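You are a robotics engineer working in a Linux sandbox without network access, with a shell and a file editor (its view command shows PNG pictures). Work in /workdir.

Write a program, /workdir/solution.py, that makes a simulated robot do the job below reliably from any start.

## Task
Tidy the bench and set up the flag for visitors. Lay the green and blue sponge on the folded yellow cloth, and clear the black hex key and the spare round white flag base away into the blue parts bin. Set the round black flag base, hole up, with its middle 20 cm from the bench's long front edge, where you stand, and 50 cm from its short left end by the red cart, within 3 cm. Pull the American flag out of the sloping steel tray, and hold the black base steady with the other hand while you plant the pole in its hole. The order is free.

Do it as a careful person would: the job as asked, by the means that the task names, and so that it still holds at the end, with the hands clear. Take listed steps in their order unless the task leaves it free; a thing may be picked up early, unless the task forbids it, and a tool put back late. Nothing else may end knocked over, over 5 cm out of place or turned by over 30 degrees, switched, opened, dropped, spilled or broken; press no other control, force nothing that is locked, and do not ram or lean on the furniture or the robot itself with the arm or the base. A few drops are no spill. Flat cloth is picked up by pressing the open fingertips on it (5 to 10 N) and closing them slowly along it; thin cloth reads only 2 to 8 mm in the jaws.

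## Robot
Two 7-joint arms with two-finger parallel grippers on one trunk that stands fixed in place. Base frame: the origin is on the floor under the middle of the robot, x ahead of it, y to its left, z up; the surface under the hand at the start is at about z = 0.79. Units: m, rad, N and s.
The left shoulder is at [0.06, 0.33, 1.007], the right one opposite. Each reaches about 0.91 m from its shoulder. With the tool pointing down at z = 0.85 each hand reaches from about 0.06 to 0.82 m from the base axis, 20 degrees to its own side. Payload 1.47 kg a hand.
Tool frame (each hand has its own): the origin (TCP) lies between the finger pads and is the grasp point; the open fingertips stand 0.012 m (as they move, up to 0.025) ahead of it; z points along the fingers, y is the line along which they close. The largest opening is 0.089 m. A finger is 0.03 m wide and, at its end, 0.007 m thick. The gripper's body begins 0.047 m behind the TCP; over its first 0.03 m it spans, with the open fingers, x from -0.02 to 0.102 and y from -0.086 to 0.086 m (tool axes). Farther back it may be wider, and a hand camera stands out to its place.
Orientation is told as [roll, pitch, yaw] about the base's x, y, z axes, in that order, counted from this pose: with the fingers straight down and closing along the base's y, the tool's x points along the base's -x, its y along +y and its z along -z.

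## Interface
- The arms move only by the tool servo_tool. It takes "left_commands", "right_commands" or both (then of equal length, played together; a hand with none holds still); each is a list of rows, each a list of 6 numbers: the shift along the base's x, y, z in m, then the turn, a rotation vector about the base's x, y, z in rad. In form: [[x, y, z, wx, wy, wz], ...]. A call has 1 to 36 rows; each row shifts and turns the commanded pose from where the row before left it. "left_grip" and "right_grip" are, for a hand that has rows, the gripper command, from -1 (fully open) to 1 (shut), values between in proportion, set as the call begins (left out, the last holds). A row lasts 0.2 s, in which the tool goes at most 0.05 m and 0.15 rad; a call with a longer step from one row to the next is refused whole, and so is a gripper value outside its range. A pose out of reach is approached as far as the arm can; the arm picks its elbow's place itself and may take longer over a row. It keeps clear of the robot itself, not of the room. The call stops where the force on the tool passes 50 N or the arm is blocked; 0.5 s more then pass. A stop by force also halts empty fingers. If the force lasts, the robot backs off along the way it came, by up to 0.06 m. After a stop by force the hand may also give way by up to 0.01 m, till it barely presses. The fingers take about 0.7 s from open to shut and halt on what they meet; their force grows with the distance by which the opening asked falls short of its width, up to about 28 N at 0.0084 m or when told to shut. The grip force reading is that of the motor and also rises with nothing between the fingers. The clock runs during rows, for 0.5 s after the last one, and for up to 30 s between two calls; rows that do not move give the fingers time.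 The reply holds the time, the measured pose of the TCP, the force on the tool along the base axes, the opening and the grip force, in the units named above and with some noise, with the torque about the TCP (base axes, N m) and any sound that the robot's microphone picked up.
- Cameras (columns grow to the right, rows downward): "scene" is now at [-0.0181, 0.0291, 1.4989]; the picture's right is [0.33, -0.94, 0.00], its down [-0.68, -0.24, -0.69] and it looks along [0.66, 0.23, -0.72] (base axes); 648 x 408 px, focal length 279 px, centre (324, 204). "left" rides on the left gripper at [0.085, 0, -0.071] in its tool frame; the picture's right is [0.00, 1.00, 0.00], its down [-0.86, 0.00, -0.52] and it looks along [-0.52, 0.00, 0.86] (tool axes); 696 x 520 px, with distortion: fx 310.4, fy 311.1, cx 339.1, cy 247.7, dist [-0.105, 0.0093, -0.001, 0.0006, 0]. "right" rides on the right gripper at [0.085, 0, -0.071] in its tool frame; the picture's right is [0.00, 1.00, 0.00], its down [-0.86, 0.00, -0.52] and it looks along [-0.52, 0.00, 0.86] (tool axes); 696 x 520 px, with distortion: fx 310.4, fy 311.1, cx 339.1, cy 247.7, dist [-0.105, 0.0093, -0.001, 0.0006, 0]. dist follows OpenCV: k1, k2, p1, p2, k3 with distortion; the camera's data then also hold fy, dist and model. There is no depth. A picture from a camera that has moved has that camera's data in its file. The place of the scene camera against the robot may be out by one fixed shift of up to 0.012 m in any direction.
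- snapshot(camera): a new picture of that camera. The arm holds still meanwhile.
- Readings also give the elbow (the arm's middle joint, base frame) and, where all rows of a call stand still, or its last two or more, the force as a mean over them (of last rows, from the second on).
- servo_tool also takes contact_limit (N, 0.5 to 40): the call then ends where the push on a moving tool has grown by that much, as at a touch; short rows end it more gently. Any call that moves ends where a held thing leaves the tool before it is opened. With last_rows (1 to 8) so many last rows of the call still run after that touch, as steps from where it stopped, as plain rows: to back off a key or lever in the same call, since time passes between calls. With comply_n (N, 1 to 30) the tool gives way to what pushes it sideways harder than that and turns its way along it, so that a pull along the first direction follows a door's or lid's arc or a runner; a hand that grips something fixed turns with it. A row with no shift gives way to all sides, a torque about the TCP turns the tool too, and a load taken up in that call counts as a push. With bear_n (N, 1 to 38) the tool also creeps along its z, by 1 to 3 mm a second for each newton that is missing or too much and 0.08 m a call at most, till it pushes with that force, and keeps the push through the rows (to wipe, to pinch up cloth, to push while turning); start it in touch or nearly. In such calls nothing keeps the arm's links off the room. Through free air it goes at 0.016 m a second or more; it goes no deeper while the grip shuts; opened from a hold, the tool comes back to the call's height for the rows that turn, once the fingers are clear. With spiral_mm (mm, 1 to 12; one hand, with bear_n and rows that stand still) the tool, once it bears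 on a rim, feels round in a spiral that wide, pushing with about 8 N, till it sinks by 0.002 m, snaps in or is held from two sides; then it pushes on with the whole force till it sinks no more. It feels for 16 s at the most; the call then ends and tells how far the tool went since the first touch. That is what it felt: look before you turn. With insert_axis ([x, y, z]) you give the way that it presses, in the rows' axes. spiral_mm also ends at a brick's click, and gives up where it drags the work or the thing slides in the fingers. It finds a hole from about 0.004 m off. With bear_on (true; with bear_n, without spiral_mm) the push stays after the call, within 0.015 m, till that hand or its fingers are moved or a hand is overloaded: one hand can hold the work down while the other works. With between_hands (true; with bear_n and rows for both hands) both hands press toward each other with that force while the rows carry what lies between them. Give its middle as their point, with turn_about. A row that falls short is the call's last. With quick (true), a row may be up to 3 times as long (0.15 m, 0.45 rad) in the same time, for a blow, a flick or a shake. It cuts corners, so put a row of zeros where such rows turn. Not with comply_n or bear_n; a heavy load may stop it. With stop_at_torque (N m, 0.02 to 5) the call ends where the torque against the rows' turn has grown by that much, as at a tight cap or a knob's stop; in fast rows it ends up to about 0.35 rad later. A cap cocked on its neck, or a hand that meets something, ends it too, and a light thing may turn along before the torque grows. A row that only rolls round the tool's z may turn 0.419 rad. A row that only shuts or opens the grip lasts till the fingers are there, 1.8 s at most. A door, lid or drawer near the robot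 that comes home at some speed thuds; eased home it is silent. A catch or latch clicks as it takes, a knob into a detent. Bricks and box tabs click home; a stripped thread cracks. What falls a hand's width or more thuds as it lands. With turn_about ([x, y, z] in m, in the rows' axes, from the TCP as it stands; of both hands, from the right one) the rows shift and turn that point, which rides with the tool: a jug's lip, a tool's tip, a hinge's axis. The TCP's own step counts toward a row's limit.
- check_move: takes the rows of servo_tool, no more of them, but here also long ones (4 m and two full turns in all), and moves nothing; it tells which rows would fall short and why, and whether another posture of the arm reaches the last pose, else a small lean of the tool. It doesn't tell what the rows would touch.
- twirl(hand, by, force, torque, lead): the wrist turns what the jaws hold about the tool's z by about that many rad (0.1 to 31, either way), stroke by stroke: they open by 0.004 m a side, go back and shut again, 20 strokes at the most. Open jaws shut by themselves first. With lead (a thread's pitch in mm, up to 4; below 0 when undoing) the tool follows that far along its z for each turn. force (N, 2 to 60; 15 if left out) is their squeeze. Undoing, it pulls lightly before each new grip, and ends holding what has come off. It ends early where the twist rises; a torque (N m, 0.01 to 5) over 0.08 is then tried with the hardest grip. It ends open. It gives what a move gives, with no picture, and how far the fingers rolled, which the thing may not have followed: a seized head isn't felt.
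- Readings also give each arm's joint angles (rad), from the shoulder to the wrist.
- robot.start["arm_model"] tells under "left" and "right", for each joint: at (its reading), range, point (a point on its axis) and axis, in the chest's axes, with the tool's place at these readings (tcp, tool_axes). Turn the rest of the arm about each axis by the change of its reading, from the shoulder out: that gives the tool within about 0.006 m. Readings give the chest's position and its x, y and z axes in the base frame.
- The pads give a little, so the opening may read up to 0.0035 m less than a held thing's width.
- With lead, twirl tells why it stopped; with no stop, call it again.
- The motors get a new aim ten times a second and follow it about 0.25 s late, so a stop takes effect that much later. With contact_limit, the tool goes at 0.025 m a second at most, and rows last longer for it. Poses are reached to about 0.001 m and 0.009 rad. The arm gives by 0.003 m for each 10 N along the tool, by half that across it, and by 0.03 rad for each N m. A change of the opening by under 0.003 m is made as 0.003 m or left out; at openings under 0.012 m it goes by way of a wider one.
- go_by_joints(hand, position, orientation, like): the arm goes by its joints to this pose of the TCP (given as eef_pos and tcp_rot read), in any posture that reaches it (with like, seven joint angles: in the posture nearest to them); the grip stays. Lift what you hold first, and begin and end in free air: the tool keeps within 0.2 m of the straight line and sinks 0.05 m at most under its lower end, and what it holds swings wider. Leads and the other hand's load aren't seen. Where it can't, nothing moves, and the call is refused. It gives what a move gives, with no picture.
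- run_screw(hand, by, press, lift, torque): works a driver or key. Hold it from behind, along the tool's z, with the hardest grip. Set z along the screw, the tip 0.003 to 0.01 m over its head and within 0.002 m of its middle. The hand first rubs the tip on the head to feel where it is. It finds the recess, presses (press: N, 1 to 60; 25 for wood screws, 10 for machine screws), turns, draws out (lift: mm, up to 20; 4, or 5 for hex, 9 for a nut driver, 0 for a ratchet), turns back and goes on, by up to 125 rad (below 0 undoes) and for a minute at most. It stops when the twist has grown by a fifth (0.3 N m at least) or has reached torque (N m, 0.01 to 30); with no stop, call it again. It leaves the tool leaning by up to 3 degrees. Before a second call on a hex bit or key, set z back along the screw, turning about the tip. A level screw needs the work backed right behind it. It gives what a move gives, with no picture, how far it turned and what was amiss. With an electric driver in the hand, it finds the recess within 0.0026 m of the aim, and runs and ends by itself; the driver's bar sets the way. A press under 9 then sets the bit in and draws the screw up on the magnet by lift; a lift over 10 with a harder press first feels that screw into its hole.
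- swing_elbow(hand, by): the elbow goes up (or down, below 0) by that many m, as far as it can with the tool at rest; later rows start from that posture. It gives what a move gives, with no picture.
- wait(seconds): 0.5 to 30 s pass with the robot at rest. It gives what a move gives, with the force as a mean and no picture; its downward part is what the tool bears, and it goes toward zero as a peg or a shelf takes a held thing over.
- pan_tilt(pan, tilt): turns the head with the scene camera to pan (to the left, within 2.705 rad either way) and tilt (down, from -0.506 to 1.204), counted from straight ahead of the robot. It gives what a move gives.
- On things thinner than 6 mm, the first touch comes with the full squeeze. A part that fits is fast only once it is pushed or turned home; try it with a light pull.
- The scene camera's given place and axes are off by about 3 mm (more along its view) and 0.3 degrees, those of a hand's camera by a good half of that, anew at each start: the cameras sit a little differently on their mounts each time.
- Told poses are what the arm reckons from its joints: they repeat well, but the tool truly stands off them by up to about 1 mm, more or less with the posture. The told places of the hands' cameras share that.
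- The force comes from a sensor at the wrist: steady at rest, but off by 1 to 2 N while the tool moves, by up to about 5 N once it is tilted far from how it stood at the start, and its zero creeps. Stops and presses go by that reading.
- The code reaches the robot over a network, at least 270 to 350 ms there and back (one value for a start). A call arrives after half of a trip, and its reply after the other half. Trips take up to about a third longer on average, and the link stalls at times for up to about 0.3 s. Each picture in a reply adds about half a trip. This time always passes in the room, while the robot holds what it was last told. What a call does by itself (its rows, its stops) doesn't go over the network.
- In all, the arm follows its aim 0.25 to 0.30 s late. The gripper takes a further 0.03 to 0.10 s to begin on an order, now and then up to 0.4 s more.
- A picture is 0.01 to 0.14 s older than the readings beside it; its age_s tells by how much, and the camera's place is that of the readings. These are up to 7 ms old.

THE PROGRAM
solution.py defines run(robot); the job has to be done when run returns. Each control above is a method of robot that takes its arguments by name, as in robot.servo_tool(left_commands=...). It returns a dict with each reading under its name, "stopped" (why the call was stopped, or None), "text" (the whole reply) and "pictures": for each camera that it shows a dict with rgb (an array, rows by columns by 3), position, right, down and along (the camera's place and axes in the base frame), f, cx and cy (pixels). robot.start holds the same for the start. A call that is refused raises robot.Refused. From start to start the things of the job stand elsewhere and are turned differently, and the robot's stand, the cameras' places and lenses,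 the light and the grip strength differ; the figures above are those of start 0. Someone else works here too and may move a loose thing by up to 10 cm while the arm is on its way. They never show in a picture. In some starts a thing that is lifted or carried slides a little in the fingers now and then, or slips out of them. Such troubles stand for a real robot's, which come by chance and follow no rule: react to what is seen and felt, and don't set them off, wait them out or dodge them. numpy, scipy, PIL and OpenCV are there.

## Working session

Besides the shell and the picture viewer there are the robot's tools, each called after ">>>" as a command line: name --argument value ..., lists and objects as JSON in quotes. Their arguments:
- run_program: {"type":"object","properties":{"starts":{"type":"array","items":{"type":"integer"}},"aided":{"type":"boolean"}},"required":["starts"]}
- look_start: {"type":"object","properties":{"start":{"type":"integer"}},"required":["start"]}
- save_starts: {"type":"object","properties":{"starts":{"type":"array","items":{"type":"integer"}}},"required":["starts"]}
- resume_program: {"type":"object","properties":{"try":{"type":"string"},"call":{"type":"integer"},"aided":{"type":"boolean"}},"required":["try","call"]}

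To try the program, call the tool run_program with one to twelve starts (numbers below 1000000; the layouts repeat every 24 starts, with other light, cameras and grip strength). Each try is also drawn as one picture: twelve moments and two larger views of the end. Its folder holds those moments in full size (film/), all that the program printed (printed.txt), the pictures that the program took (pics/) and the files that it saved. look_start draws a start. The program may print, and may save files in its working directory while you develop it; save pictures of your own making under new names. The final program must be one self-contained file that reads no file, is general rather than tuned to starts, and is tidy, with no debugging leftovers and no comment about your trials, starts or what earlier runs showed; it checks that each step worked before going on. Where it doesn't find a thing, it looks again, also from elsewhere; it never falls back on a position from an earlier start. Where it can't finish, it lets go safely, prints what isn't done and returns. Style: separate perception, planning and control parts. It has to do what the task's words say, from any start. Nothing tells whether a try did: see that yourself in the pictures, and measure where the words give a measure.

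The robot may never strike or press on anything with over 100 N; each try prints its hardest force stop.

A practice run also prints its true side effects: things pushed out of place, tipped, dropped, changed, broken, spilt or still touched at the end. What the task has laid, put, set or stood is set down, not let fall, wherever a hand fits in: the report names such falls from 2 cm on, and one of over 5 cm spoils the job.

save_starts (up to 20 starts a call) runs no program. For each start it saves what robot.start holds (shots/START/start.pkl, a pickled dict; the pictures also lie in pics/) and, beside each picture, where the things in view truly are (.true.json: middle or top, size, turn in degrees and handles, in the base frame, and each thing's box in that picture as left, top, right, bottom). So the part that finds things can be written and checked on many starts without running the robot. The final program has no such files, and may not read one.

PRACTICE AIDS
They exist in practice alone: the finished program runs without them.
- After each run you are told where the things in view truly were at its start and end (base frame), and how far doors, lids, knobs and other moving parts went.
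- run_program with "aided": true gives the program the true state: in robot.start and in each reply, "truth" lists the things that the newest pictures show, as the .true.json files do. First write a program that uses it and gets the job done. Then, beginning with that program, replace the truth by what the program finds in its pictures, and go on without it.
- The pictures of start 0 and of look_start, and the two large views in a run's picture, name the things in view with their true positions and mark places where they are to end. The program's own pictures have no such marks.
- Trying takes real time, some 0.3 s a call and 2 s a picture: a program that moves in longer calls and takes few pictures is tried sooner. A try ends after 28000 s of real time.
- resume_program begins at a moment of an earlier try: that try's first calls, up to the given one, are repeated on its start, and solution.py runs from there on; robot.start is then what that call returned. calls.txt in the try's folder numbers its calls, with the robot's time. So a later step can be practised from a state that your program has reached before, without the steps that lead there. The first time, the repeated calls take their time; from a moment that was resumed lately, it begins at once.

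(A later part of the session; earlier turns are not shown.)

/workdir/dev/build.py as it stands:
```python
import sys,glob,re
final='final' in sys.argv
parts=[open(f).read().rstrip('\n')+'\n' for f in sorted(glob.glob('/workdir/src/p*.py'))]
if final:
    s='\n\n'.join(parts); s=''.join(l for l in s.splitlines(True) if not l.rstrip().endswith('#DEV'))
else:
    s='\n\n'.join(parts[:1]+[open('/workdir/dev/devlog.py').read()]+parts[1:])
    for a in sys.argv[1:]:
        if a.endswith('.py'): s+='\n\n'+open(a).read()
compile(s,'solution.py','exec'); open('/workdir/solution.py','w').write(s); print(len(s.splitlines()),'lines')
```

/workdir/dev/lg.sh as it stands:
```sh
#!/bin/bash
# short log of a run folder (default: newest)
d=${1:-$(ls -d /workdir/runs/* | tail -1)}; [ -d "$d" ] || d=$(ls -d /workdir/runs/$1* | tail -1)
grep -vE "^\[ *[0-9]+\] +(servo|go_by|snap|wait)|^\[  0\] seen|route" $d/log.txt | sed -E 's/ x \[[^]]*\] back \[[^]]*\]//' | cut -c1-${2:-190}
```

>>> resume_program --try "062_start315" --call 144 --aided true

```text
start 315: the program ran to its end; ended at 497 s after 63 calls; force stops 0; side effects: none; picture: runs/070_start315/film.png
truly, at the start (base frame, m): sponge middle [0.727, 0.075, 0.806]; folded cleaning cloth middle [0.376, 0.312, 0.8], turned 99.0 degrees; flag desk stand middle [0.659, -0.134, 0.806], turned -98.0 degrees; demo bench top [0.69, -0.26, 0.79], turned -90.0 degrees; small american flag middle [0.778, 0.182, 1.081], turned 124.0 degrees; black stand's hole top [0.659, -0.134, 0.797], turned -98.0 degrees; flag desk stand middle [0.634, 0.204, 0.806], turned 108.0 degrees; parts bin middle [0.381, -0.134, 0.822], turned -100.0 degrees; hex key middle [0.446, 0.13, 0.792], turned 1.0 degrees; bolt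 middle [0.384, -0.119, 0.803], turned -10.0 degrees; nut middle [0.357, -0.152, 0.798], turned -10.0 degrees; washer middle [0.402, -0.16, 0.795], turned -10.0 degrees
truly, at the end (base frame, m): sponge middle [0.376, 0.308, 0.826]; folded cleaning cloth middle [0.376, 0.312, 0.8], turned 99.0 degrees; flag desk stand middle [0.513, -0.072, 0.806], turned -54.0 degrees; demo bench top [0.69, -0.26, 0.79], turned -90.0 degrees; small american flag middle [0.517, -0.07, 0.937], turned 89.0 degrees; black stand's hole top [0.513, -0.072, 0.797], turned -54.0 degrees; flag desk stand middle [0.375, -0.141, 0.821], turned 108.0 degrees; parts bin middle [0.381, -0.134, 0.822], turned -100.0 degrees; hex key middle [0.377, -0.122, 0.796], turned -12.0 degrees
truly, parts that move: kitchen scale tare button slides from 0 (shut) to 2 (open) mm: -0 at the start, -0 to -0 on the way, -0 at the end; button slides from 0 (shut) to 2 (open) mm: -0 at the start, -0 to -0 on the way, -0 at the end
{'start': 315}
{}
```

```bash
cd /workdir; dev/lg.sh 065 150 | grep -v "pole line" | tail -50
```

```text
ls: cannot access '/workdir/runs/065*': No such file or directory
grep: /log.txt: No such file or directory
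```

```bash
cd /workdir && python3 dev/build.py && wc -l solution.py src/* && ls runs | tail -5
```

```text
2781 lines
  2781 solution.py
   241 src/p1_shapes.py
   776 src/p2_perception.py
   666 src/p3_planning.py
   152 src/p4_control.py
   875 src/p5_job.py
  5491 total
062_start322
062_start323
063_start321
064_start321
070_start315
```

```bash
cd /workdir && cat src/p5_job.py
```

```text
# ======================================================================================
# The job
# ======================================================================================

WORDS = {"sponge": "the sponge", "cloth": "the cloth", "bin": "the parts bin", "key": "the hex key",
         "white": "the white base", "black": "the black base", "flag": "the flag"}
TASKS = {"sponge": "laying the sponge on the cloth", "key": "putting the hex key in the bin",
         "white": "putting the white base in the bin", "black": "setting the black base in its place",
         "flag": "planting the flag"}
RESTS_ON = {"sponge": ("cloth",), "key": (), "white": ("key",), "black": (), "flag": ()}
LOOKOUTS = [(0.42, -0.68, 0), (0.28, -0.28, 0), (0.22, -0.58, 0), (0.50, -0.42, 0), (0.38, -0.10, 0), (0.15, -0.85, 0)]
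FLAG_LOOKOUTS = [(*GOAL_ON_BENCH, 0), *LOOKOUTS, (0.48, -0.14, TRAY_HEIGHT)]
SIDES_TO_LOOK_FROM = (ALL_ROUND, (0.9, 1.4), (-0.9, -1.4))
TOWARD_TRAY = [("left", bearing) for bearing in (-0.75, -0.1, 0.35, -1.05, -0.4, 0.6, 1.2)]
TOWARD_STRIPES = (-0.9, 0.9, -1.9, 1.9, 0.0, np.pi, -1.4, 1.4)
TOWARD_BASE = [("left", -0.9), ("right", 1.3), ("right", 0.9), ("left", -0.5), ("left", -1.4), ("right", 1.8)]


def other(side):
    return SIDES[1 - SIDES.index(side)]


class Worker:
    """Looking and getting about."""

    def __init__(self, robot):
        self.body = Body(robot)
        self.scene = None
        self.start = robot.start
        self.gains = {camera: View(picture, self.body.in_the_way(camera)).gains(in_front)
                      for camera, picture in self.start["pictures"].items()}
        self.failed, self.trusted = [], {}
        self.passed = {side: [] for side in SIDES}

    def free_hands(self):
        return [side for side in SIDES if self.body.holds[side] is None]

    def balanced(self, view):
        return view.balance(lambda points: on_top(self.scene.bench, points, 0.01), self.scene.tray)

    def view(self, camera, picture=None):
        """A view of the bench, without what the robot and its load hide."""
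        picture = picture or self.body.picture(camera)
        view = View(picture, self.body.in_the_way(camera), self.gains[camera])
        hold = self.body.holds[camera]
        if hold:
            margin = 0.003 if isinstance(hold, Pole) else 0.008
            view.hide(carry(hold.spheres(), *self.body.pose(camera)) + (0, 0, 0, margin))
        return self.balanced(view)

    def room(self, side, without=(), alone=False):
        spheres = np.zeros((0, 4)) if alone else self.body.spheres(other(side)) + (0, 0, 0, 0.005)
        return Room(self.scene.solids(without), spheres)

    def stances(self, side, hand, room, options, **how):
        """The options that can be taken, the best first; those like a failed one count as worse."""
        options = [replace(o, cost=o.cost + 1.5 * sum(o.is_like(f) for f in self.failed)) for o in options]
        return settle(self.body.arms[side], hand, room, options, **how)

    def travel(self, side, joints):
        """Takes an arm to a posture by a free way, which is planned anew if the arm strays from it."""
        body, arm = self.body, self.body.arms[side]
        for _ in range(3):
            points, axes = arm.pose(np.array([body.joints(side), joints]))
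            if (np.abs(joints - body.joints(side)).max() < 0.2 and np.linalg.norm(points[0] - points[1]) < 0.002
                    and np.abs(axes[0] - axes[1]).max() < 0.01):
                return
            path = find_path(arm, body.hand(side), self.room(side), body.joints(side), joints, self.passed[side][-8:])
            if path is None:
                raise Mishap(f"there is no free way for the {side} arm")
            self.passed[side] += path[:-1]
            if body.follow(side, path):
                return
            dev_log("ASTRAY", body.joints(side), path)  #DEV
        raise Mishap(f"the {side} arm did not get where it was sent")

    def rise(self, side):
        """Takes a hand that is down at the bench up into free air."""
        point, axes = self.body.pose(side)
        height = BENCH_Z + 0.14 - point[2]
        if height > 0.015:
            way = way_up(self.body.hand(side), self.room(side), point, axes, height)
            self.body.shift(side, way, step=0.005, limit=6)

    def park(self, side):
        self.travel(side, parking_joints(self.body.arms[side]))

    def go_to(self, side, stance, opening):
        """Brings a hand, so far open, to the way back from a stance; the other one makes room."""
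        self.park(other(side))
        self.body.grip(side, opening)
        self.travel(side, stance.joints)

    def aim(self, target, sides, bearings=ALL_ROUND, pitches=(-8, 10, 30, 50), distance=0.36, alone=True):
        """Brings one of the hands' cameras to bear on a point, as a rule with the other arm out of the way.
        Tells which, or None if none can."""
        choices = []
        for side in sides:
            options = viewing_options(target, distance, bearings, pitches, self.room(side, ("flag",), True))
            choices += [(stance.cost + 0.15 * np.abs(stance.joints - self.body.joints(side)).max(), side, stance)
                        for stance in self.stances(side, self.body.hand(side), self.room(side, alone=alone), options)]
        if not choices:
            return None
        _, side, stance = min(choices, key=lambda choice: choice[0])
        if alone:
            self.park(other(side))
        self.travel(side, stance.joints)
        return side

    def notice(self, names, views, area=None):
        """Updates the places of those of the things that the views show, and names them."""
        seen = []
        for name in FINDERS:
            if name in names:
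                place = self.scene.find(name, views, area)
                dev_seen(self, name, place)  #DEV
                if place:
                    self.scene.places[name] = place
                    seen.append(name)
        return seen

    def review_supports(self, view):
        """Updates the places of the cloth and the bin, if a view shows them whole or shows them gone."""
        for name in SUPPORTS.keys() & self.scene.places.keys():
            place = self.scene.find(name, [view], around(self.scene.places[name].point, 0.17))
            if place and (place.quality > 0.9 or self.scene.is_gone(name, view)):
                dev_seen(self, name, place)  #DEV
                self.scene.places[name] = place

    def search(self, name, near=None):
        """Looks for a thing near a point, then all over the bench and from several sides."""
        self.scene.places.pop(name, None)
        targets = ([] if near is None else [near]) + [self.scene.bench.to_base(spot) for spot in LOOKOUTS]
        for bearings, target in itertools.product(SIDES_TO_LOOK_FROM, targets):
            side = self.aim(target, self.free_hands(), bearings)
            if side:
                view = self.view(side)
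                self.review_supports(view)
                if self.notice([name], [view]):
                    return
        raise Mishap(f"{WORDS[name]} was not found")

    def seems_gone(self, name, view):
        return not self.trusted.get(name) and self.scene.is_gone(name, view)

    def find_again(self, name, view):
        """Finds a thing that seemed to be gone. If it has not moved, it isn't taken for gone the next time."""
        before = self.scene.places[name]
        if not self.notice([name], [view]):
            self.search(name, before.point)
        self.trusted[name] = self.scene.places[name].distance(before) < 0.01

    def bench_from(self, pictures):
        return find_bench([View(picture, self.body.in_the_way(camera), self.gains[camera]).balance(in_front)
                           for camera, picture in pictures.items()])

    def survey(self):
        """Finds the bench and what is on it."""
        pictures = {side: self.start["pictures"][side] for side in SIDES}
        bench = self.bench_from(pictures)
        for pan in (0.5, 0.1, 0.9):
            if bench is None:
                self.body.call("pan_tilt", pan=pan, tilt=0.95)
                bench = self.bench_from({camera: self.body.picture(camera) for camera in ("scene", *SIDES)})
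        if bench is None:
            raise Mishap("the bench was not found")
        self.scene = Scene(bench)
        dev_bench(self)  #DEV
        self.notice(FINDERS, [self.view(side, picture) for side, picture in pictures.items()])
        for side in sorted(SIDES, key=lambda s: -abs(self.body.pose(s)[0][1])):
            self.park(side)
        for spot in LOOKOUTS[:2]:
            missing = [name for name in FINDERS if name not in self.scene.places]
            side = missing and self.aim(bench.to_base(spot), SIDES)
            if side:
                self.notice(missing, [self.view(side)])


class Tidier(Worker):
    """Taking things and setting them down."""

    def targets(self, name):
        if HOMES[name] is None:
            return spots_near(self.scene.goal(), 0.012, 1.0)
        home = self.scene.places[HOMES[name]]
        if name == "sponge":
            return spots_near(home.point + UP * CLOTH[2], 0.015, 0.5)
        return spots_in_bin(name, home)

    def free_spots(self, name):
        return clear_spots(self.scene.bench, self.room("left", (name,), True), self.scene.goal())

    def settings(self, side, hold, targets, joints):
        """The stances that set a load down at the targets; those far from the posture `joints` count as worse."""
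        hand = Hand(jaws_for(hold.name, hold.place).release, hold.spheres())
        room = self.room(side, (hold.name, *RESTS_ON[hold.name]), True)
        return sorted((replace(setting, cost=setting.cost + 0.2 * np.abs(setting.working_joints - joints).max())
                       for setting in self.stances(side, hand, room, hold.setting_options(targets))),
                      key=lambda setting: setting.cost)

    def choose(self, name, targets):
        """The cost, the hand and the grasp with which a thing is best brought to one of the targets."""
        place = self.scene.places[name]
        hand, options = Hand(jaws_for(name, place).meet), grasp_options(name, place)
        plans = []
        for side in self.free_hands():
            grasps = self.stances(side, hand, self.room(side, (name,), True), options, thorough=True)
            for grasp in distinct(grasps)[:24]:
                if plans and grasp.cost + 0.3 > min(plan[0] for plan in plans):
                    break
                hold = Hold(name, place, grasp.point, grasp.axes)
                settings = self.settings(side, hold, targets, grasp.working_joints)
                if settings:
                    plans.append((grasp.cost + settings[0].cost, side, grasp))
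        return min(plans, key=lambda plan: plan[0], default=None)

    def plan_move(self, name, may_relay):
        """The hand and the grasp for a thing, and whether it goes by way of a free spot; None if there are none."""
        direct = None if may_relay and self.scene.on_edge(name) else self.choose(name, self.targets(name))
        if may_relay and (direct is None or direct[0] > 5.5):
            relay = self.choose(name, self.free_spots(name))
            if relay and (direct is None or relay[0] + 2 < direct[0]):
                return *relay[1:], True
        return direct and (*direct[1:], False)

    def check_place(self, side, name, stance):
        """Looks at the thing that a stance is meant for. Gives the stance, corrected, or None if it has moved."""
        planned, view = self.scene.places[name], self.view(side)
        if self.notice([name], [view], around(planned.point, 0.05 if name == "sponge" else 0.03)):
            return follow_thing(name, stance, planned, self.scene.places[name])
        if not self.seems_gone(name, view):
            return stance
        self.find_again(name, view)
        return None

    def descend(self, side, name, grasp):
        """Brings the open fingers down round a thing, for a thin one not quite. False if they meet something."""
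        self.body.glide(side, grasp.point + grasp.back, grasp.axes)
        return self.body.glide(side, grasp.point + UP * 0.005 * (name in THIN), step=0.004, limit=4)

    def close_on(self, side, name, grasp):
        """Shuts the fingers, for a thin thing right down on what it lies on. Tells whether they hold it."""
        body, jaws = self.body, jaws_for(name, self.scene.places.get(name))
        if name in THIN:
            body.glide(side, grasp.point - UP * 0.005, step=0.001, limit=3)
            body.shift(side, -UP * 0.0007)
        body.grip(side, jaws.squeeze)
        if name == "sponge" and body.reading(side, "grip_force") < 8:
            body.grip(side, 0.7 * jaws.squeeze)
        if name in THIN and body.grips(side) and body.reading(side, "grip_force") < 12:
            body.grip(side, 0.013)
            body.shift(side, UP * 0.001)
            body.grip(side, jaws.squeeze)
        if body.grips(side) and body.width(side) < jaws.widest:
            return True
        body.grip(side, jaws.meet)
        return False

    def take(self, side, name, grasp):
        """Picks a thing up. False if it is no longer where the grasp was planned."""
        body = self.body
        self.go_to(side, grasp, jaws_for(name, self.scene.places[name]).meet)
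        grasp = self.check_place(side, name, grasp)
        if grasp is None:
            return False
        if (self.descend(side, name, grasp) and not self.seems_gone(name, self.view(side))
                and self.close_on(side, name, grasp)):
            body.holds[side] = Hold(name, self.scene.places.pop(name), *body.pose(side), body.width(side))
            self.trusted[name] = False
            body.shift(side, grasp.back * 0.012 / grasp.back[2], step=0.004)
            body.check_seat(side)
            return True
        self.failed.append(grasp)
        body.glide(side, grasp.point + grasp.back)
        self.find_again(name, self.view(side))
        return False

    def best_hand(self, name, opening, options):
        """The free hand that takes one of the stances at a thing best, and that stance; or twice None."""
        choices = [(side, stance) for side in self.free_hands()
                   for stance in self.stances(side, Hand(opening), self.room(side, (name,), True), options)[:1]]
        return min(choices, key=lambda choice: choice[1].cost, default=(None, None))

    def sponge_pushes(self, awkward):
        """The stances that tip a sponge on edge over, or else those that draw an awkward one toward the front."""
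        place, bench, room = self.scene.places["sponge"], self.scene.bench, self.room("left", ("sponge",), True)
        side = self.scene.on_edge("sponge") and self.aim(place.point, self.free_hands())
        options = toppling_options(place, self.scene.green_side(self.view(side)), bench, room) if side else []
        return sponge_drag_options(place, bench, room) if awkward and not options else options
< truncated lines 290-561 >
...    False if no hand gets at the pole."""
        opening = jaws_for("flag").meet
        grasp = self.pole_grasp(pole, lifting_options(pole, for_planting=True), opening)
        if grasp:
            self.lift_flag("left", pole, grasp)
            self.rise("left")
            return True
        side, grasp = self.best_hand("flag", opening, lifting_options(pole, for_planting=False))
        if side:
            self.lift_flag(side, pole, grasp)
            self.lay_flag_down()
        return bool(side)

    def pinch_flag(self, stripes):
        """Pinches the flag's cloth and lifts it. Tells with which hand."""
        body, normal = self.body, self.scene.normal_under(stripes)
        side, grasp = self.best_hand("flag", CLOTH_OPENING, towing_options(stripes, normal))
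        if side is None:
            raise Mishap("no hand can get at the flag")
        dev_plan("tow", side, grasp)  #DEV
        self.failed.append(grasp)
        self.go_to(side, grasp, CLOTH_OPENING)
        self.scene.flag_solids = []
        if body.glide(side, grasp.point + 0.005 * normal, step=0.004, limit=4):
            body.shift(side, -0.06 * normal, step=0.0015, limit=4)
        body.grip(side, 0.0)
        if (body.width(side) < jaws_for("flag").widest
                and body.glide(side, grasp.point + grasp.back, step=0.004, limit=8) and body.width(side) > 0.0008):
            return side
        body.grip(side, CLOTH_OPENING)
        body.glide(side, grasp.point + grasp.back, step=0.004, limit=8)
        raise Mishap("the flag's cloth could not be pinched up")

    def tow_flag(self, stripes):
        """Takes the flag by its cloth, and lays it down in the open."""
        body, side, back = self.body, self.pinch_flag(stripes), UP * 0.2 + 0.1 * heading(self.scene.bench.yaw)
        options = [Stance(spot.point + UP * 0.035, tool_axes(spot.yaw), back, cost)
                   for spot, cost in super().free_spots("flag")]
        for laying in self.stances(side, Hand(0.0), self.room(side), options, near=body.joints(side))[:1]:
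            dev_plan("lay", side, laying)  #DEV
            self.travel(side, laying.joints)
            body.glide(side, laying.point, step=0.005, limit=5)
        body.grip(side, CLOTH_OPENING)
        self.rise(side)

    def fetch_flag(self):
        """Goes for the flag: in the tray as long as it may stand there, else where it has fallen."""
        pole = not self.flag_left_tray and self.find_pole(TOWARD_TRAY, self.scene.upright_in_tray(), 0.09, 0.25)
        if pole:
            self.scene.flag_solids = pole.parts()
            self.pull_flag(pole)
        else:
            stripes, pole = self.search_flag()
            if not (pole and self.recover_flag(pole)):
                self.tow_flag(stripes)

    def held_pole(self):
        return self.body.holds["left"].out_of(*self.body.pose("left"))

    def measure_pole(self, reach, lean, with_end):
        """Corrects how the pole lies in the left hand, from a view of each hand's camera that isn't dazzled."""
        guess, views = self.held_pole(), [self.close_view(side) for side in SIDES]
        views = [view for view in views if not view.is_dazzled()] or views
        planes = [sight_pole(view, guess, (0.004, 0.07), reach, lean) for view in views]
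        pole = None if any(plane is None for plane in planes) else pole_in(planes, guess)
        if pole and with_end:
            pole = with_tip(views[-1], pole)
        held = pole and pole.into(*self.body.pose("left"))
        dev_pole("held", pole or guess)  #DEV
        if not held or not sits_well(held):
            raise Skew("the pole does not sit in the hand as it should")
        self.body.holds["left"] = held
        if np.linalg.norm(pole.tip - guess.tip) > 0.015:
            raise Mishap("the pole has shifted in the hand")

    def measure_swing(self):
        """Looks from the side for a pole that isn't in the left hand as it was taken."""
        point, axes = self.body.pose("left")
        across = np.arctan2(axes[1, 2], axes[0, 2]) + np.pi / 2
        for bearing in across + np.array([0.0, 0.4, -0.4, 0.8]):
            if self.aim(point - UP * 0.04, ["right"], [bearing], (62, 54, 72), 0.28, alone=False):
                pole = find_swung_pole(self.close_view("right"), self.held_pole(), point, axes)
                if pole:
                    dev_pole("swung", pole)  #DEV
                    self.body.holds["left"] = pole.into(point, axes)
                    return

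    def steady_base(self, steadying):
        """Takes hold of the base, and on the way measures the pole that hovers over it."""
        body = self.body
        body.grip("right", BASE_OPENING)
        self.travel("right", steadying.joints)
        place = self.scene.places["black"]
        if self.check_place("right", "black", steadying) is None:
            raise Mishap("the black base has moved")
        self.scene.places["black"] = place
        self.move_tip(place.point + UP * (BOSS_HEIGHT + HOVER), step=0.015)
        self.measure_pole(0.03, 0.35, with_end=True)
        if body.glide("right", steadying.point, step=0.004, limit=4):
            body.grip("right", 0.0)
            if 0.012 < body.width("right") < 0.03:
                return
        self.failed.append(steadying)
        del self.scene.places["black"]
        raise Mishap("the black base could not be held")

    def sight_mouth(self, planting):
        """Draws the pole back, or tips it, till the left camera has the base in view. Tells where the hole opens."""
        place = expected = self.scene.places["black"]
        views = [self.close_view("right")]
        for slant in (SLANT, SLANT / 2):
            self.body.glide("left", *base_outlook(planting, place, slant), step=0.015)
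            view = self.scene.masked("black", self.view("left"))
            dev_log("base in sight", view.sees(place.to_base(ring(DISC_RADIUS, 0, 24))))  #DEV
            if view.sees(place.to_base(ring(DISC_RADIUS, 0, 24))) > 0.2 + 0.3 * (slant == SLANT):
                views.append(view)
                break
        for reach in (0.014, 0.004):
            place = replace(place, point=nearest_in([sight_base(view, place, reach) for view in views], place.point))
        dev_seen(self, "black", place)  #DEV
        if place.distance(expected) > 0.015:
            raise Mishap("the black base is not where it was held")
        return place.point + UP * BOSS_HEIGHT

    def move_tip(self, point, **how):
        """Brings the pole's tip to a point, with the pole upright."""
        held, axes = self.body.holds["left"], self.body.pose("left")[1]
        axes = align(axes @ held.axis, UP) @ axes
        return self.body.glide("left", point - axes @ held.tip, axes, **how)

    def track_pole(self):
        """Follows the pole with the right camera, since a tap may turn it a little between the pads."""
        guess, (point, axes) = self.held_pole(), self.body.pose("left")
        plane = sight_pole(self.close_view("right"), guess, (0.004, 0.07), 0.008, 0.08)
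        if plane is not None:
            pads = plane_through(guess.tip, guess.tip + guess.axis, guess.tip + axes[:, 2])
            self.body.holds["left"] = pole_in([pads, plane], guess).into(point, axes)

    def feel_for_hole(self, mouth):
        """Taps the rim on both sides of the hole's likely place, so that the pole can't pass beside the boss,
        then round that place till the pole goes in. Tells the height of the rim; None if it failed."""
        guess, rim, doubt = HoleGuess(), mouth[2], 0.008
        aside = 0.004 * unit(self.body.pose("right")[1][:2, 2])
        for probe in [aside, -aside] + [None] * 7:
            self.move_tip(np.r_[mouth[:2] + (guess.best() if probe is None else probe), rim + doubt], step=0.002)
            self.body.shift("left", -UP * (2 * doubt + 0.003), step=0.001, limit=2)
            tip = self.held_pole().tip
            dev_log("tap", (tip - mouth) * 1e3)  #DEV
            if tip[2] < rim - doubt:
                return rim if probe is None else None
            guess.rule_out((tip - mouth)[:2])
            rim, doubt = tip[2], 0.003
            self.body.shift("left", UP * doubt)
            self.track_pole()
        return None

    def insert(self, planting):
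        """Lines the pole up over the hole by both cameras, and pushes it home."""
        for _ in range(3):
            mouth = self.sight_mouth(planting)
            self.move_tip(mouth + UP * HOVER, step=0.015)
            if not self.move_tip(mouth + UP * 0.011, step=0.004, limit=3):
                break
            self.measure_pole(0.008, 0.12, with_end=False)
            rim = self.feel_for_hole(mouth)
            if rim is not None:
                home = not self.body.shift("left", -UP * HOLE_DEPTH, step=0.0015, limit=5)
                dev_log("depth", rim - self.held_pole().tip[2], home)  #DEV
                if home and rim - self.held_pole().tip[2] > 0.6 * HOLE_DEPTH:
                    return
            self.raise_pole(planting)
        self.failed.append(planting)
        raise Mishap("the pole did not go into the hole")

    def raise_pole(self, planting):
        rise = (planting.point + planting.back - self.body.pose("left")[0])[2]
        self.body.shift("left", UP * max(rise, 0), step=0.005)

    def leave_base(self, steadying):
        self.body.grip("right", BASE_OPENING)
        self.body.shift("right", steadying.back * (0.4, 0.4, 0.15), step=0.005)
        self.body.glide("right", steadying.point + steadying.back, step=0.015)

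    def plant(self):
        """Plants the held flag in the base and lets go of both. Tells how the pole was left."""
        body = self.body
        steadying, planting = self.plan_planting(body.holds["left"], body.pose("left")[1], body.joints("left"))
        dev_plan("steady", "right", steadying)  #DEV
        dev_plan("plant", "left", planting)  #DEV
        self.park("right")
        self.travel("left", planting.joints)
        try:
            self.steady_base(steadying)
            self.insert(planting)
            pole = self.held_pole()
            body.let_go("left", POLE_OPENING)
            body.shift("left", planting.back * (0.6, 0.6, 0.35), step=0.008)
            body.glide("left", planting.point + planting.back, step=0.015)
            self.scene.flag_solids = pole.parts()
            return pole
        finally:
            if body.holds["left"]:
                self.raise_pole(planting)
            if body.pose("right")[0][2] < steadying.point[2] + 0.06:
                self.leave_base(steadying)

    def flag_stands(self, pole):
        """Whether the pole, with the hands away from it, still stands as it was left."""
        seen = self.find_pole(TOWARD_BASE, pole, 0.02, 0.15)
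        dev_pole("standing", seen or pole)  #DEV
        return seen is not None and np.linalg.norm(seen.tip - pole.tip) < 0.015 and seen.axis[2] > 0.985

    def lay_flag_down(self):
        for side, hold in self.body.holds.items():
            if isinstance(hold, Pole):
                self.body.holds[side] = as_lying(hold)
        self.clear_hands()

    def try_planting(self):
        """Plants the held flag, and tells whether it stands. One that sits badly in the hand is laid down instead."""
        try:
            return self.flag_stands(self.plant())
        except Skew as skew:
            print(f"With the flag: {skew}.")
            self.skews += 1
            self.measure_swing()
            if self.skews % 3 == 0 or not sits_well(self.body.holds["left"]):
                self.lay_flag_down()
            return False

    def set_up_flag(self):
        """Plants the flag. One that has fallen, or was laid down, is taken up from the bench."""
        self.bring("black")
        for _ in range(10):
            try:
                if self.body.holds["left"] is None:
                    self.fetch_flag()
                if self.body.holds["left"]:
                    self.bring("black")
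                    if self.try_planting():
                        return
            except Mishap as mishap:
                print(f"With the flag: {mishap}.")
                self.clear_hands()
        raise Mishap("too many tries failed")


class Job(Planter):
    """The whole job, and what is left undone of it."""

    def __init__(self, robot):
        super().__init__(robot)
        self.undone = dict.fromkeys(TASKS, "it was not begun")

    def attempt(self, names):
        """Does those of these tasks that are still to do; a failed one doesn't stop the others."""
        for name in filter(self.undone.__contains__, names):
            try:
                self.set_up_flag() if name == "flag" else self.bring(name)
                del self.undone[name]
            except Exception as trouble:
                dev_trace(trouble)  #DEV
                self.undone[name] = str(trouble)
                self.make_safe()

    def give_up_loads(self):
        """The last resort: lowers what is still held till it meets something, and lets go."""
        for side in SIDES:
            point = self.body.pose(side)[0]
            if self.body.holds[side] and on_top(self.scene.bench, point, 0.03):
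                self.body.shift(side, UP * (BENCH_Z - point[2]), step=0.004, limit=3)
                self.body.let_go(side, self.body.width(side) + 0.025)
                self.rise(side)

    def make_safe(self):
        """Frees the hands and takes them away from the bench, as far as that can be done."""
        for step in (self.lay_flag_down, self.give_up_loads, lambda: self.park("right"), lambda: self.park("left")):
            try:
                step()
            except Exception as trouble:
                dev_trace(trouble)  #DEV
                print(f"In clearing the hands: {trouble}.")

    def inspect(self):
        """Looks at the cloth and the bin once more; what is no longer there is to be done again."""
        for name in ("sponge", "white"):
            side = name not in self.undone and self.aim(self.scene.places[name].point, SIDES)
            if side:
                view = self.view(side)
                self.review_supports(view)
                if self.scene.is_gone(name, view) or not self.scene.is_home(name):
                    del self.scene.places[name]
                    self.undone[name] = "it did not stay in its place"

    def work(self):
        self.survey()
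        try:
            self.attempt(("sponge", "key", "black", "key", "white", "sponge", "key", "black", "flag"))
            self.inspect()
            self.attempt(("sponge", "white"))
        finally:
            self.make_safe()


def run(robot):
    job = Job(robot)
    try:
        job.work()
    except Exception as trouble:
        dev_trace(trouble)  #DEV
        print(f"Stopped: {trouble}.")
    for name, why in job.undone.items():
        print(f"Not done: {TASKS[name]} ({why}).")
    if not job.undone:
        print("The bench is tidy and the flag stands.")
```

```bash
cd /workdir && sed -n 288,565p src/p5_job.py
```

```text
        options = toppling_options(place, self.scene.green_side(self.view(side)), bench, room) if side else []
        return sponge_drag_options(place, bench, room) if awkward and not options else options

    def push_sponge(self, options):
        """Sets the shut fingertips down on the sponge or beside it, and moves them along. False if no hand can."""
        side, stance = self.best_hand("sponge", 0.0, options)
        if side is None:
            return False
        dev_plan("drag", side, stance)  #DEV
        self.failed.append(stance)
        self.go_to(side, stance, 0.0)
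        if self.body.glide(side, stance.point + UP * 0.018, step=0.004, limit=4):
            self.body.glide(side, stance.point - UP * 0.006, step=0.001, limit=3.5)
            self.body.shift(side, stance.target, step=0.004, limit=8)
        self.body.glide(side, stance.point + stance.back, step=0.005, limit=6)
        return True

    def carry(self, side, targets):
        """Takes what a hand holds to over one of the targets, low above the bench where it can. Tells the setting."""
        body, arm, hold = self.body, self.body.arms[side], self.body.holds[side]
        settings = self.settings(side, hold, targets, body.joints(side))
        if not settings:
            raise Mishap(f"there is no room to set {WORDS[hold.name]} down")
        self.park(other(side))
        room, floor = self.room(side), hold.point[2] - hold.place.point[2] + BENCH_Z
        for setting in distinct(settings)[:6] if body.pose(side)[0][2] < floor + 0.145 else ():
            route = setting.cost < settings[0].cost + 1.5 and low_route(
                arm, body.hand(side), room, self.scene.bench, body.pose(side), setting, floor)
            dev_log("route", route and np.round((route[0][:, 2] - floor) * 100).astype(int))  #DEV
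            if route and can_follow(arm, self.room(side, ("trunk",)), body.joints(side), *route):
                dev_plan(hold.name + " low", side, setting)  #DEV
                if body.carry_along(side, *route):
                    dev_log("arrived at", body.joints(side).round(2))  #DEV
                    return setting
                break
        dev_plan(hold.name + " HIGH", side, settings[0])  #DEV
        self.rise(side)
        self.travel(side, settings[0].joints)
        return settings[0]

    def lower(self, side, setting):
        """Lowers what a hand holds till it rests, and lets go. False if it meets something on the way."""
        body, hold = self.body, self.body.holds[side]
        above = np.r_[setting.point[:2], body.pose(side)[0][2]]
        body.glide(side, above, setting.axes)
        if body.glide(side, setting.point + UP * 0.025, step=0.004, limit=4):
            body.glide(side, setting.point - UP * 0.006, step=0.0015, limit=2.5)
        dev_log("set down at", round(body.pose(side)[0][2] - setting.point[2], 4))  #DEV
        if body.pose(side)[0][2] > setting.point[2] + 0.021:
            self.failed.append(setting)
            body.glide(side, above, step=0.008)
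            return False
        body.let_go(side, jaws_for(hold.name, hold.place).release)
        body.shift(side, UP * 0.03, step=0.01)
        body.glide(side, setting.point + setting.back)
        return True

    def put(self, side, relay):
        """Sets down what a hand holds, and looks where it lies: where it belongs,
        or on a free spot if it is to go by way of one or if the cloth or the bin isn't as it was."""
        hold = self.body.holds[side]
        name, home = hold.name, None if relay else HOMES[hold.name]
        for _ in range(3):
            setting = self.carry(side, self.free_spots(name) if relay else self.targets(name))
            view = home and self.view(side)
            if not (home and self.scene.is_gone(home, view)) and self.lower(side, setting):
                return self.check_setting(side, hold, setting.target, home)
            if home:
                self.review_supports(view)
                self.put(side, relay=True)
                return self.search(home, setting.target.point)
        raise Mishap(f"{WORDS[name]} could not be set down")

    def check_setting(self, side, hold, target, home):
        """Finds a thing that was just let go. Low in the bin it may be out of sight."""
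        view = self.view(side)
        stayed = home is None or not self.scene.is_gone(home, view)
        if not stayed:
            self.search(home, target.point)
        if stayed and self.notice([hold.name], [view], around(target.point, 0.06)):
            return
        if stayed and home == "bin":
            self.scene.places[hold.name] = replace(target, form=hold.place.form)
        else:
            self.search(hold.name, target.point)

    def clear_hands(self):
        """After a mishap: sets down what is held and raises the hands off the bench."""
        for side in SIDES:
            while isinstance(self.body.holds[side], Hold):
                with suppress(Slip):
                    self.put(side, relay=True)
            if self.body.holds[side] is None and self.body.width(side) < 0.01:
                self.body.grip(side, 0.02)
            self.rise(side)

    def bring(self, name):
        """Brings a thing to where it belongs, even if it is moved or slips. If it fell there, it is set down anew."""
        last_seen, fell, relays, dead_ends = None, False, 0, 0
        for tries in range(12):
            for needed in filter(None, (HOMES[name], name)):
                if needed not in self.scene.places:
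                    self.search(needed, last_seen)
            home = self.scene.is_home(name)
            wanted = fell or not self.scene.is_home(name, neatly=tries < 3)
            plan = wanted and self.plan_move(name, relays < 2 and not home)
            if home and not plan:
                return
            awkward = not home and (not plan or plan[1].cost > 4 and tries < 4)
            pushed = name == "sponge" and self.push_sponge(self.sponge_pushes(awkward))
            if pushed or not plan:
                dead_ends += not pushed
                if dead_ends > 1:
                    raise Mishap(f"no hand can get at {WORDS[name]}")
                self.search(name, self.scene.places[name].point)
                continue
            (side, grasp, relay), fell = plan, False
            dev_plan(name, side, grasp, relay)  #DEV
            try:
                if self.take(side, name, grasp):
                    relays += relay
                    self.put(side, relay)
            except Mishap as mishap:
                print(f"With {WORDS[name]}: {mishap}.")
                last_seen, fell = np.r_[self.body.pose(side)[0][:2], BENCH_Z], isinstance(mishap, Slip)
                self.failed.append(grasp)
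                self.clear_hands()
        raise Mishap("too many tries failed")


class Planter(Tidier):
    """Taking the flag with the left hand, and planting it while the right one holds the base."""

    def __init__(self, robot):
        super().__init__(robot)
        self.flag_left_tray = False
        self.skews = 0

    def park(self, side):
        if isinstance(self.body.holds[side], Pole):
            for stance in self.stances(side, self.body.hand(side), self.room(side, alone=True),
                                       waiting_options(self.body.arms[side]), near=self.body.joints(side))[:1]:
                return self.travel(side, stance.joints)
        return super().park(side)

    def free_spots(self, name):
        """The flag is laid with its heavy end away from the bench's front edge, best where the left hand gets it."""
        if name != "flag":
            return super().free_spots(name)
        hand, room, spots = Hand(jaws_for("flag").meet), self.room("left", ("flag",), True), []
        for spot, cost in super().free_spots(name):
            if np.cos(spot.yaw - self.scene.bench.yaw) > -0.1:
                grasps = self.stances("left", hand, room, lifting_options(Pole.lying(spot), for_planting=True))
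                spots.append((spot, cost + (grasps[0].cost if grasps else 10)))
        return spots

    def check_setting(self, side, hold, target, home):
        if hold.name != "flag":
            super().check_setting(side, hold, target, home)

    def close_view(self, side):
        """A view for the pole, which stands in front of everything but the camera's own hand."""
        return self.balanced(View(self.body.picture(side), self.body.own_hand(side), self.gains[side]))

    def find_pole(self, outlooks, guess, reach, lean):
        """A standing pole near the guess, from two views at least half a radian apart; None if there is none."""
        planes = []
        for hand, bearing in outlooks:
            side = self.aim(guess.at(0.09), [hand], [bearing], (54, 45, 62), 0.27)
            plane = side and sight_pole(self.close_view(side), guess, (0.035, 0.15), reach, lean)
            if plane is None:
                continue
            for earlier in reversed(planes):
                if abs(earlier[:3] @ plane[:3]) < 0.88:
                    return pole_in([earlier, plane], guess)
            planes.append(plane)
        return None

    def sight_flag(self, target, bearings):
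        """Looks toward a point. Gives the sight in a list, which is empty unless it shows stripes."""
        side = self.aim(target, self.free_hands(), bearings, (12, 25, -5), 0.43)
        sight = side and FlagSight(self.view(side), self.scene)
        dev_log("stripes", bearings[:1], side, sight and sight.stripes)  #DEV
        return [sight] if sight and sight.stripes is not None else []

    def search_flag(self):
        """Finds the fallen flag's stripes and, if it can, its pole. The arms keep above the height to which that
        may lean."""
        scene, known = self.scene, self.scene.flag_solids
        scene.flag_solids = known + [scene.bench.to_base(LOW_OVER_BENCH)]
        try:
            for bearings, spot in itertools.product(SIDES_TO_LOOK_FROM, FLAG_LOOKOUTS):
                sights, pole = self.sight_flag(scene.bench.to_base(spot), bearings), None
                for bearing in TOWARD_STRIPES:
                    if sights and not pole:
                        sights = (sights + self.sight_flag(find_stripes(sights), [bearing]))[-3:]
                        pole = find_fallen_flag(sights)
                if len(sights) > 1 and find_stripes(sights)[2] < BENCH_Z + 0.26:
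                    known, self.flag_left_tray = pole.parts() if pole else [], True
                    return find_stripes(sights), pole
            raise Mishap("the flag was not found")
        finally:
            scene.flag_solids = known

    def plan_planting(self, held, axes, near=None):
        """A stance for each hand at the base, clear of one another, for a pole held so in a hand with these axes."""
        place, arm = self.scene.places.get("black", Place(self.scene.goal())), self.body.arms["right"]
        hand, room = Hand(2 * POLE_RADIUS, held.spheres()[5:]), self.room("right", ("black", "flag"), True)
        plans = []
        for steadying in self.stances("right", Hand(BASE_OPENING), room, steadying_options(place), thorough=True):
            if plans and steadying.cost > min(plan[0] for plan in plans):
                break
            right = whole_arm(arm, Hand(2 * BOSS_RADIUS), steadying.working_joints, steadying.point, steadying.axes)
            plantings = self.stances("left", hand, Room(self.scene.solids(("black", "flag")), right),
                                     planting_options(held, axes, place, steadying.target, room), near=near)
            plans += [(steadying.cost + planting.cost, steadying, planting) for planting in plantings[:1]]
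        if not plans:
            raise Mishap("the hands can't both get at the base")
        return min(plans, key=lambda plan: plan[0])[1:]

    def pole_grasp(self, pole, options, opening):
        """The grasp on a pole from which the left arm best gets on to planting it; None if it reaches none."""
        _, planting = self.plan_planting(pole.into(options[0].point, options[0].axes), options[0].axes)
        grasps = self.stances("left", Hand(opening), self.room("left", ("flag",), True), options, near=planting.joints)
        return grasps[0] if grasps else None

    def approach_pole(self, side, pole, grasp, opening, span):
        """Brings a hand near the pole and looks at a span of it. Tells where the pole is, and the corrected grasp."""
        dev_plan("pole", side, grasp)  #DEV
        self.go_to(side, grasp, opening)
        plane = sight_pole(self.close_view(side), pole, span, 0.012, 0.08)
        if plane is None:
            self.failed.append(grasp)
            raise Mishap("the pole is not where it seemed to be")
        seen, distance = pole_in([plane], pole), (grasp.point - pole.tip) @ pole.axis
        return seen, replace(grasp, point=grasp.point + seen.at(distance) - pole.at(distance))

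    def pull_flag(self, pole):
        """Pulls the flag out of the tray along its pole, and takes it out from over the tray."""
        body, grasp = self.body, self.pole_grasp(pole, pole_options(pole), POLE_OPENING)
        if grasp is None:
            raise Mishap("the flag is out of reach")
        dev_pole("in tray", pole)  #DEV
        pole, grasp = self.approach_pole("left", pole, grasp, POLE_OPENING, (0.04, 0.14))
        try:
            if body.glide("left", grasp.point, step=0.004, limit=3):
                body.grip("left", 0.0)
            if not body.grips("left") or body.width("left") > jaws_for("flag").widest:
                raise Mishap("the pole could not be gripped")
            body.holds["left"] = pole.into(*body.pose("left"))
            if not body.shift("left", pole.axis * 0.06, step=0.004, limit=12):
                raise Mishap("the pole could not be pulled out")
            self.scene.flag_solids, self.flag_left_tray = [], True
            body.shift("left", -0.14 * heading(self.scene.bench.yaw + 0.4), step=0.015)
        except Mishap:
            self.failed.append(grasp)
            body.let_go("left", POLE_OPENING)
            body.shift("left", grasp.back, step=0.005, limit=6)
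            raise

    def lift_flag(self, side, pole, grasp):
        """Picks the fallen flag up; one that leans steeply is drawn out along its pole."""
        body = self.body
        pole, grasp = self.approach_pole(side, pole, grasp, jaws_for("flag").meet, (0.005, 0.12))
        if not (self.descend(side, "flag", grasp) and self.close_on(side, "flag", grasp)):
            self.failed.append(grasp)
            body.glide(side, grasp.point + grasp.back)
            raise Mishap("the pole could not be picked up")
        body.holds[side], self.scene.flag_solids = pole.into(*body.pose(side)), []
        body.shift(side, 0.05 * (pole.axis if pole.axis[2] > 0.4 else UP), step=0.004, limit=10)

    def recover_flag(self, pole):
        """Picks the fallen flag up. Where the left hand can't take it as it needs it, it is moved instead.
        False if no hand gets at the pole."""
        opening = jaws_for("flag").meet
        grasp = self.pole_grasp(pole, lifting_options(pole, for_planting=True), opening)
        if grasp:
            self.lift_flag("left", pole, grasp)
```

```bash
cd /workdir && cat src/p4_control.py; cat dev/sum.py; cat dev/lg.sh
```

```text
# ======================================================================================
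# Control
# ======================================================================================

class Mishap(Exception):
    """A step did not end as it should."""


class Refusal(Mishap):
    """The robot would not make a move."""


class Slip(Mishap):
    """A hand lost what it held, or is about to."""


class Skew(Mishap):
    """The pole doesn't sit in the hand as it should."""


class Body:
    """The robot's controls, with its latest readings and what each hand holds."""

    def __init__(self, robot):
        self.robot, self.readings = robot, robot.start
        self.arms = {side: Arm(robot.start, side) for side in SIDES}
        self.holds = dict.fromkeys(SIDES)
        self.asked = dict.fromkeys(SIDES, 0.0)

    def call(self, control, **arguments):
        """Runs one of the robot's controls, and checks that what was held is still held."""
        try:
            reply = getattr(self.robot, control)(**arguments)
        except self.robot.Refused as refusal:
            dev_log("REFUSED", control, refusal)  #DEV
            raise Refusal(f"a move was refused ({refusal})") from refusal
        if "left_eef_pos" in reply:
            self.readings = reply
        dev_call(self, control, arguments, reply)  #DEV
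        for side in SIDES:
            if self.holds[side] and not self.grips(side):
                self.tighten(side)
        return reply

    def tighten(self, side):
        """Shuts the fingers further on a load that seems lost, since it may only have slid."""
        hold, self.holds[side] = self.holds[side], None
        self.grip(side, self.asked[side] - 0.01)
        if not self.grips(side):
            self.grip(side, 0.03)
            raise Slip(f"the {side} hand lost what it held")
        self.holds[side] = hold

    def reading(self, side, name):
        return np.array(self.readings[f"{side}_{name}"], float)

    def joints(self, side):
        return self.reading(side, "joint angles")

    def width(self, side):
        return float(self.reading(side, "width"))

    def grips(self, side):
        return self.width(side) > 0.0015 and self.reading(side, "grip_force") > 1.5

    def pose(self, side):
        axes = Rotation.from_euler("xyz", self.reading(side, "tcp_rot")).as_matrix() @ TOOL_DOWN
        return self.reading(side, "eef_pos"), axes

    def hand(self, side):
        hold = self.holds[side]
        return Hand(self.width(side), hold.spheres()) if hold else Hand(self.width(side))

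    def spheres(self, side):
        return whole_arm(self.arms[side], self.hand(side), self.joints(side), *self.pose(side))

    def own_hand(self, camera):
        """Spheres of the hand on which a camera rides."""
        opening = self.width(camera)
        return carry(np.vstack([finger_spheres(opening), palm_spheres(opening)[:-2]]), *self.pose(camera))

    def in_the_way(self, camera):
        """Spheres of the robot that may hide things from a camera."""
        spheres = [self.own_hand(side) if side == camera else self.spheres(side) for side in SIDES]
        return np.vstack(spheres) + (0, 0, 0, 0.003)

    def picture(self, camera):
        return self.call("snapshot", camera=camera)["pictures"][camera]

    def trace(self, side, points, axes, step, limit=None):
        """Moves the tool straight from pose to pose; with a limit, only till it touches. True if it got through."""
        poses, rows = [self.pose(side), *zip(points, axes)], []
        for (start, start_axes), (end, end_axes) in zip(poses, poses[1:]):
            shift, spin = end - start, turn_between(start_axes, end_axes)
            count = int(np.ceil(max(np.linalg.norm(shift) / step, np.linalg.norm(spin) / 0.07, 1)))
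            rows += [(np.r_[shift, spin] / count).tolist()] * count
        guard = {} if limit is None else {"contact_limit": limit}
        return not any(self.call("servo_tool", **{f"{side}_commands": rows[i:i + 36]}, **guard)["stopped"]
                       for i in range(0, len(rows), 36))

    def check_seat(self, side):
        """A base that slides down between the fingers reads narrower, by the taper of its boss."""
        hold, width = self.holds[side], self.width(side)
        lost = min(hold.width, 2 * BOSS_RADIUS) - width
        if lost > 0.002:
            self.holds[side] = replace(hold, point=hold.point + UP * lost / BOSS_TAPER, width=width)
            raise Slip(f"it slides out of the {side} hand")

    def carry_along(self, side, points, axes):
        """Takes a load through these poses, a short stretch at a time. True if it got to the last."""
        for i in range(0, len(points), 5):
            through = self.trace(side, points[i:i + 5], axes[i:i + 5], 0.011)
            self.check_seat(side)
            if not through:
                return False
        return np.linalg.norm(self.pose(side)[0] - points[-1]) < 0.008

    def glide(self, side, point, axes=None, step=0.03, limit=None):
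        return self.trace(side, [point], [self.pose(side)[1] if axes is None else axes], step, limit)

    def shift(self, side, by, **how):
        return self.glide(side, self.pose(side)[0] + by, **how)

    def grip(self, side, opening):
        """Drives the fingers toward an opening."""
        self.asked[side] = opening
        command = float(np.clip(1 - 2 * opening / FULL_OPENING, -1, 1))
        self.call("servo_tool", **{f"{side}_commands": [[0.0] * 6] * 4, f"{side}_grip": command})

    def let_go(self, side, opening):
        self.holds[side] = None
        self.grip(side, opening)

    def hop(self, side, joints):
        """Goes to a posture by the joints; where that is refused, in halves and at last by the tool.
        False if the arm reaches the pose in another posture."""
        (point,), (axes,) = self.arms[side].pose(joints)
        angles = Rotation.from_matrix(axes @ TOOL_DOWN).as_euler("xyz")
        try:
            arrived = not self.call("go_by_joints", hand=side, position=point.tolist(),
                                    orientation=angles.tolist(), like=joints.tolist())["stopped"]
        except Refusal:
            if np.abs(joints - self.joints(side)).max() > 0.3:
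                return self.hop(side, (joints + self.joints(side)) / 2) and self.hop(side, joints)
            arrived = self.glide(side, point, axes, step=0.015)
        if not arrived:
            raise Mishap(f"the {side} arm was stopped on its way")
        return np.abs(self.joints(side) - joints).max() < 0.5

    def follow(self, side, path):
        """Goes through the postures of a path. False as soon as the arm strays from them."""
        return all(self.hop(side, joints) for joints in split_path(self.arms[side], path))
# condensed log: sum.py RUN [starts...] [-v]
import sys,glob,re,os
v='-v' in sys.argv; a=[x for x in sys.argv[1:] if x!='-v']
for d in sorted(glob.glob(f'/workdir/runs/{int(a[0]):03d}_*'),key=lambda d:int(d.split('start')[-1])):
    s=d.split('start')[-1]
    if a[1:] and s not in a[1:]: continue
    f=d+'/log.txt' if os.path.exists(d+'/log.txt') else d+'/printed.txt'
    print('=====',s); taps=0; out=[]
    for l in open(f):
        l=l.rstrip(); n=l[:5]
        if ' tap ' in l: taps+=1
        elif 'PLAN' in l:
            m=re.search(r'PLAN (.*?) (left|right) (relay)? ?cost (\S+)',l); out.append(f'{n}{m[1]}/{m[2][0]}{"R" if m[3] else ""} {m[4]}')
        elif 'STOP' in l:
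            if 'changed by as much' not in l: out.append('\n  !!'+l[:30]+l[l.index('STOP'):][:150]+'\n')
            elif v: out.append(n+'touch')
        elif 'seen' in l and 'pole' not in l:
            m=re.search(r'seen (\w+) .*err \[ *(\S+) +(\S+) *\]',l)
            if l.endswith('None') and 'q' not in l: out.append(n+'no '+l.split('seen ')[1].split()[0])
            elif m and max(abs(float(m[2])),abs(float(m[3])))>7: out.append(f'{n}ERR {m[1]} {m[2]} {m[3]}')
        elif 'rate' in l:
            r=l.split()[-1]
            if r=='None' or float(r)<0.75: out.append(n+l[6:26])
        elif 'REFUSED' in l: out.append(n+'refused')
        elif 'PRINT' in l or not l.startswith('['): out.append('\n  !!'+l[:200]+'\n')
        elif 'set down' in l: out.append('dn '+l.split()[-1])
        elif 'depth' in l: out.append(f'taps {taps} depth {float(l.split()[-2])*1e3:.0f}'); taps=0
        elif "['" in l and 'thud' in l: out.append('\n  !!'+n+l[l.index("['"):]+'\n')
    print('; '.join(out))
#!/bin/bash
# short log of a run folder (default: newest)
d=${1:-$(ls -d /workdir/runs/* | tail -1)}; [ -d "$d" ] || d=$(ls -d /workdir/runs/$1* | tail -1)
grep -vE "^\[ *[0-9]+\] +(servo|go_by|snap|wait)|^\[  0\] seen|route" $d/log.txt | sed -E 's/ x \[[^]]*\] back \[[^]]*\]//' | cut -c1-${2:-190}
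```

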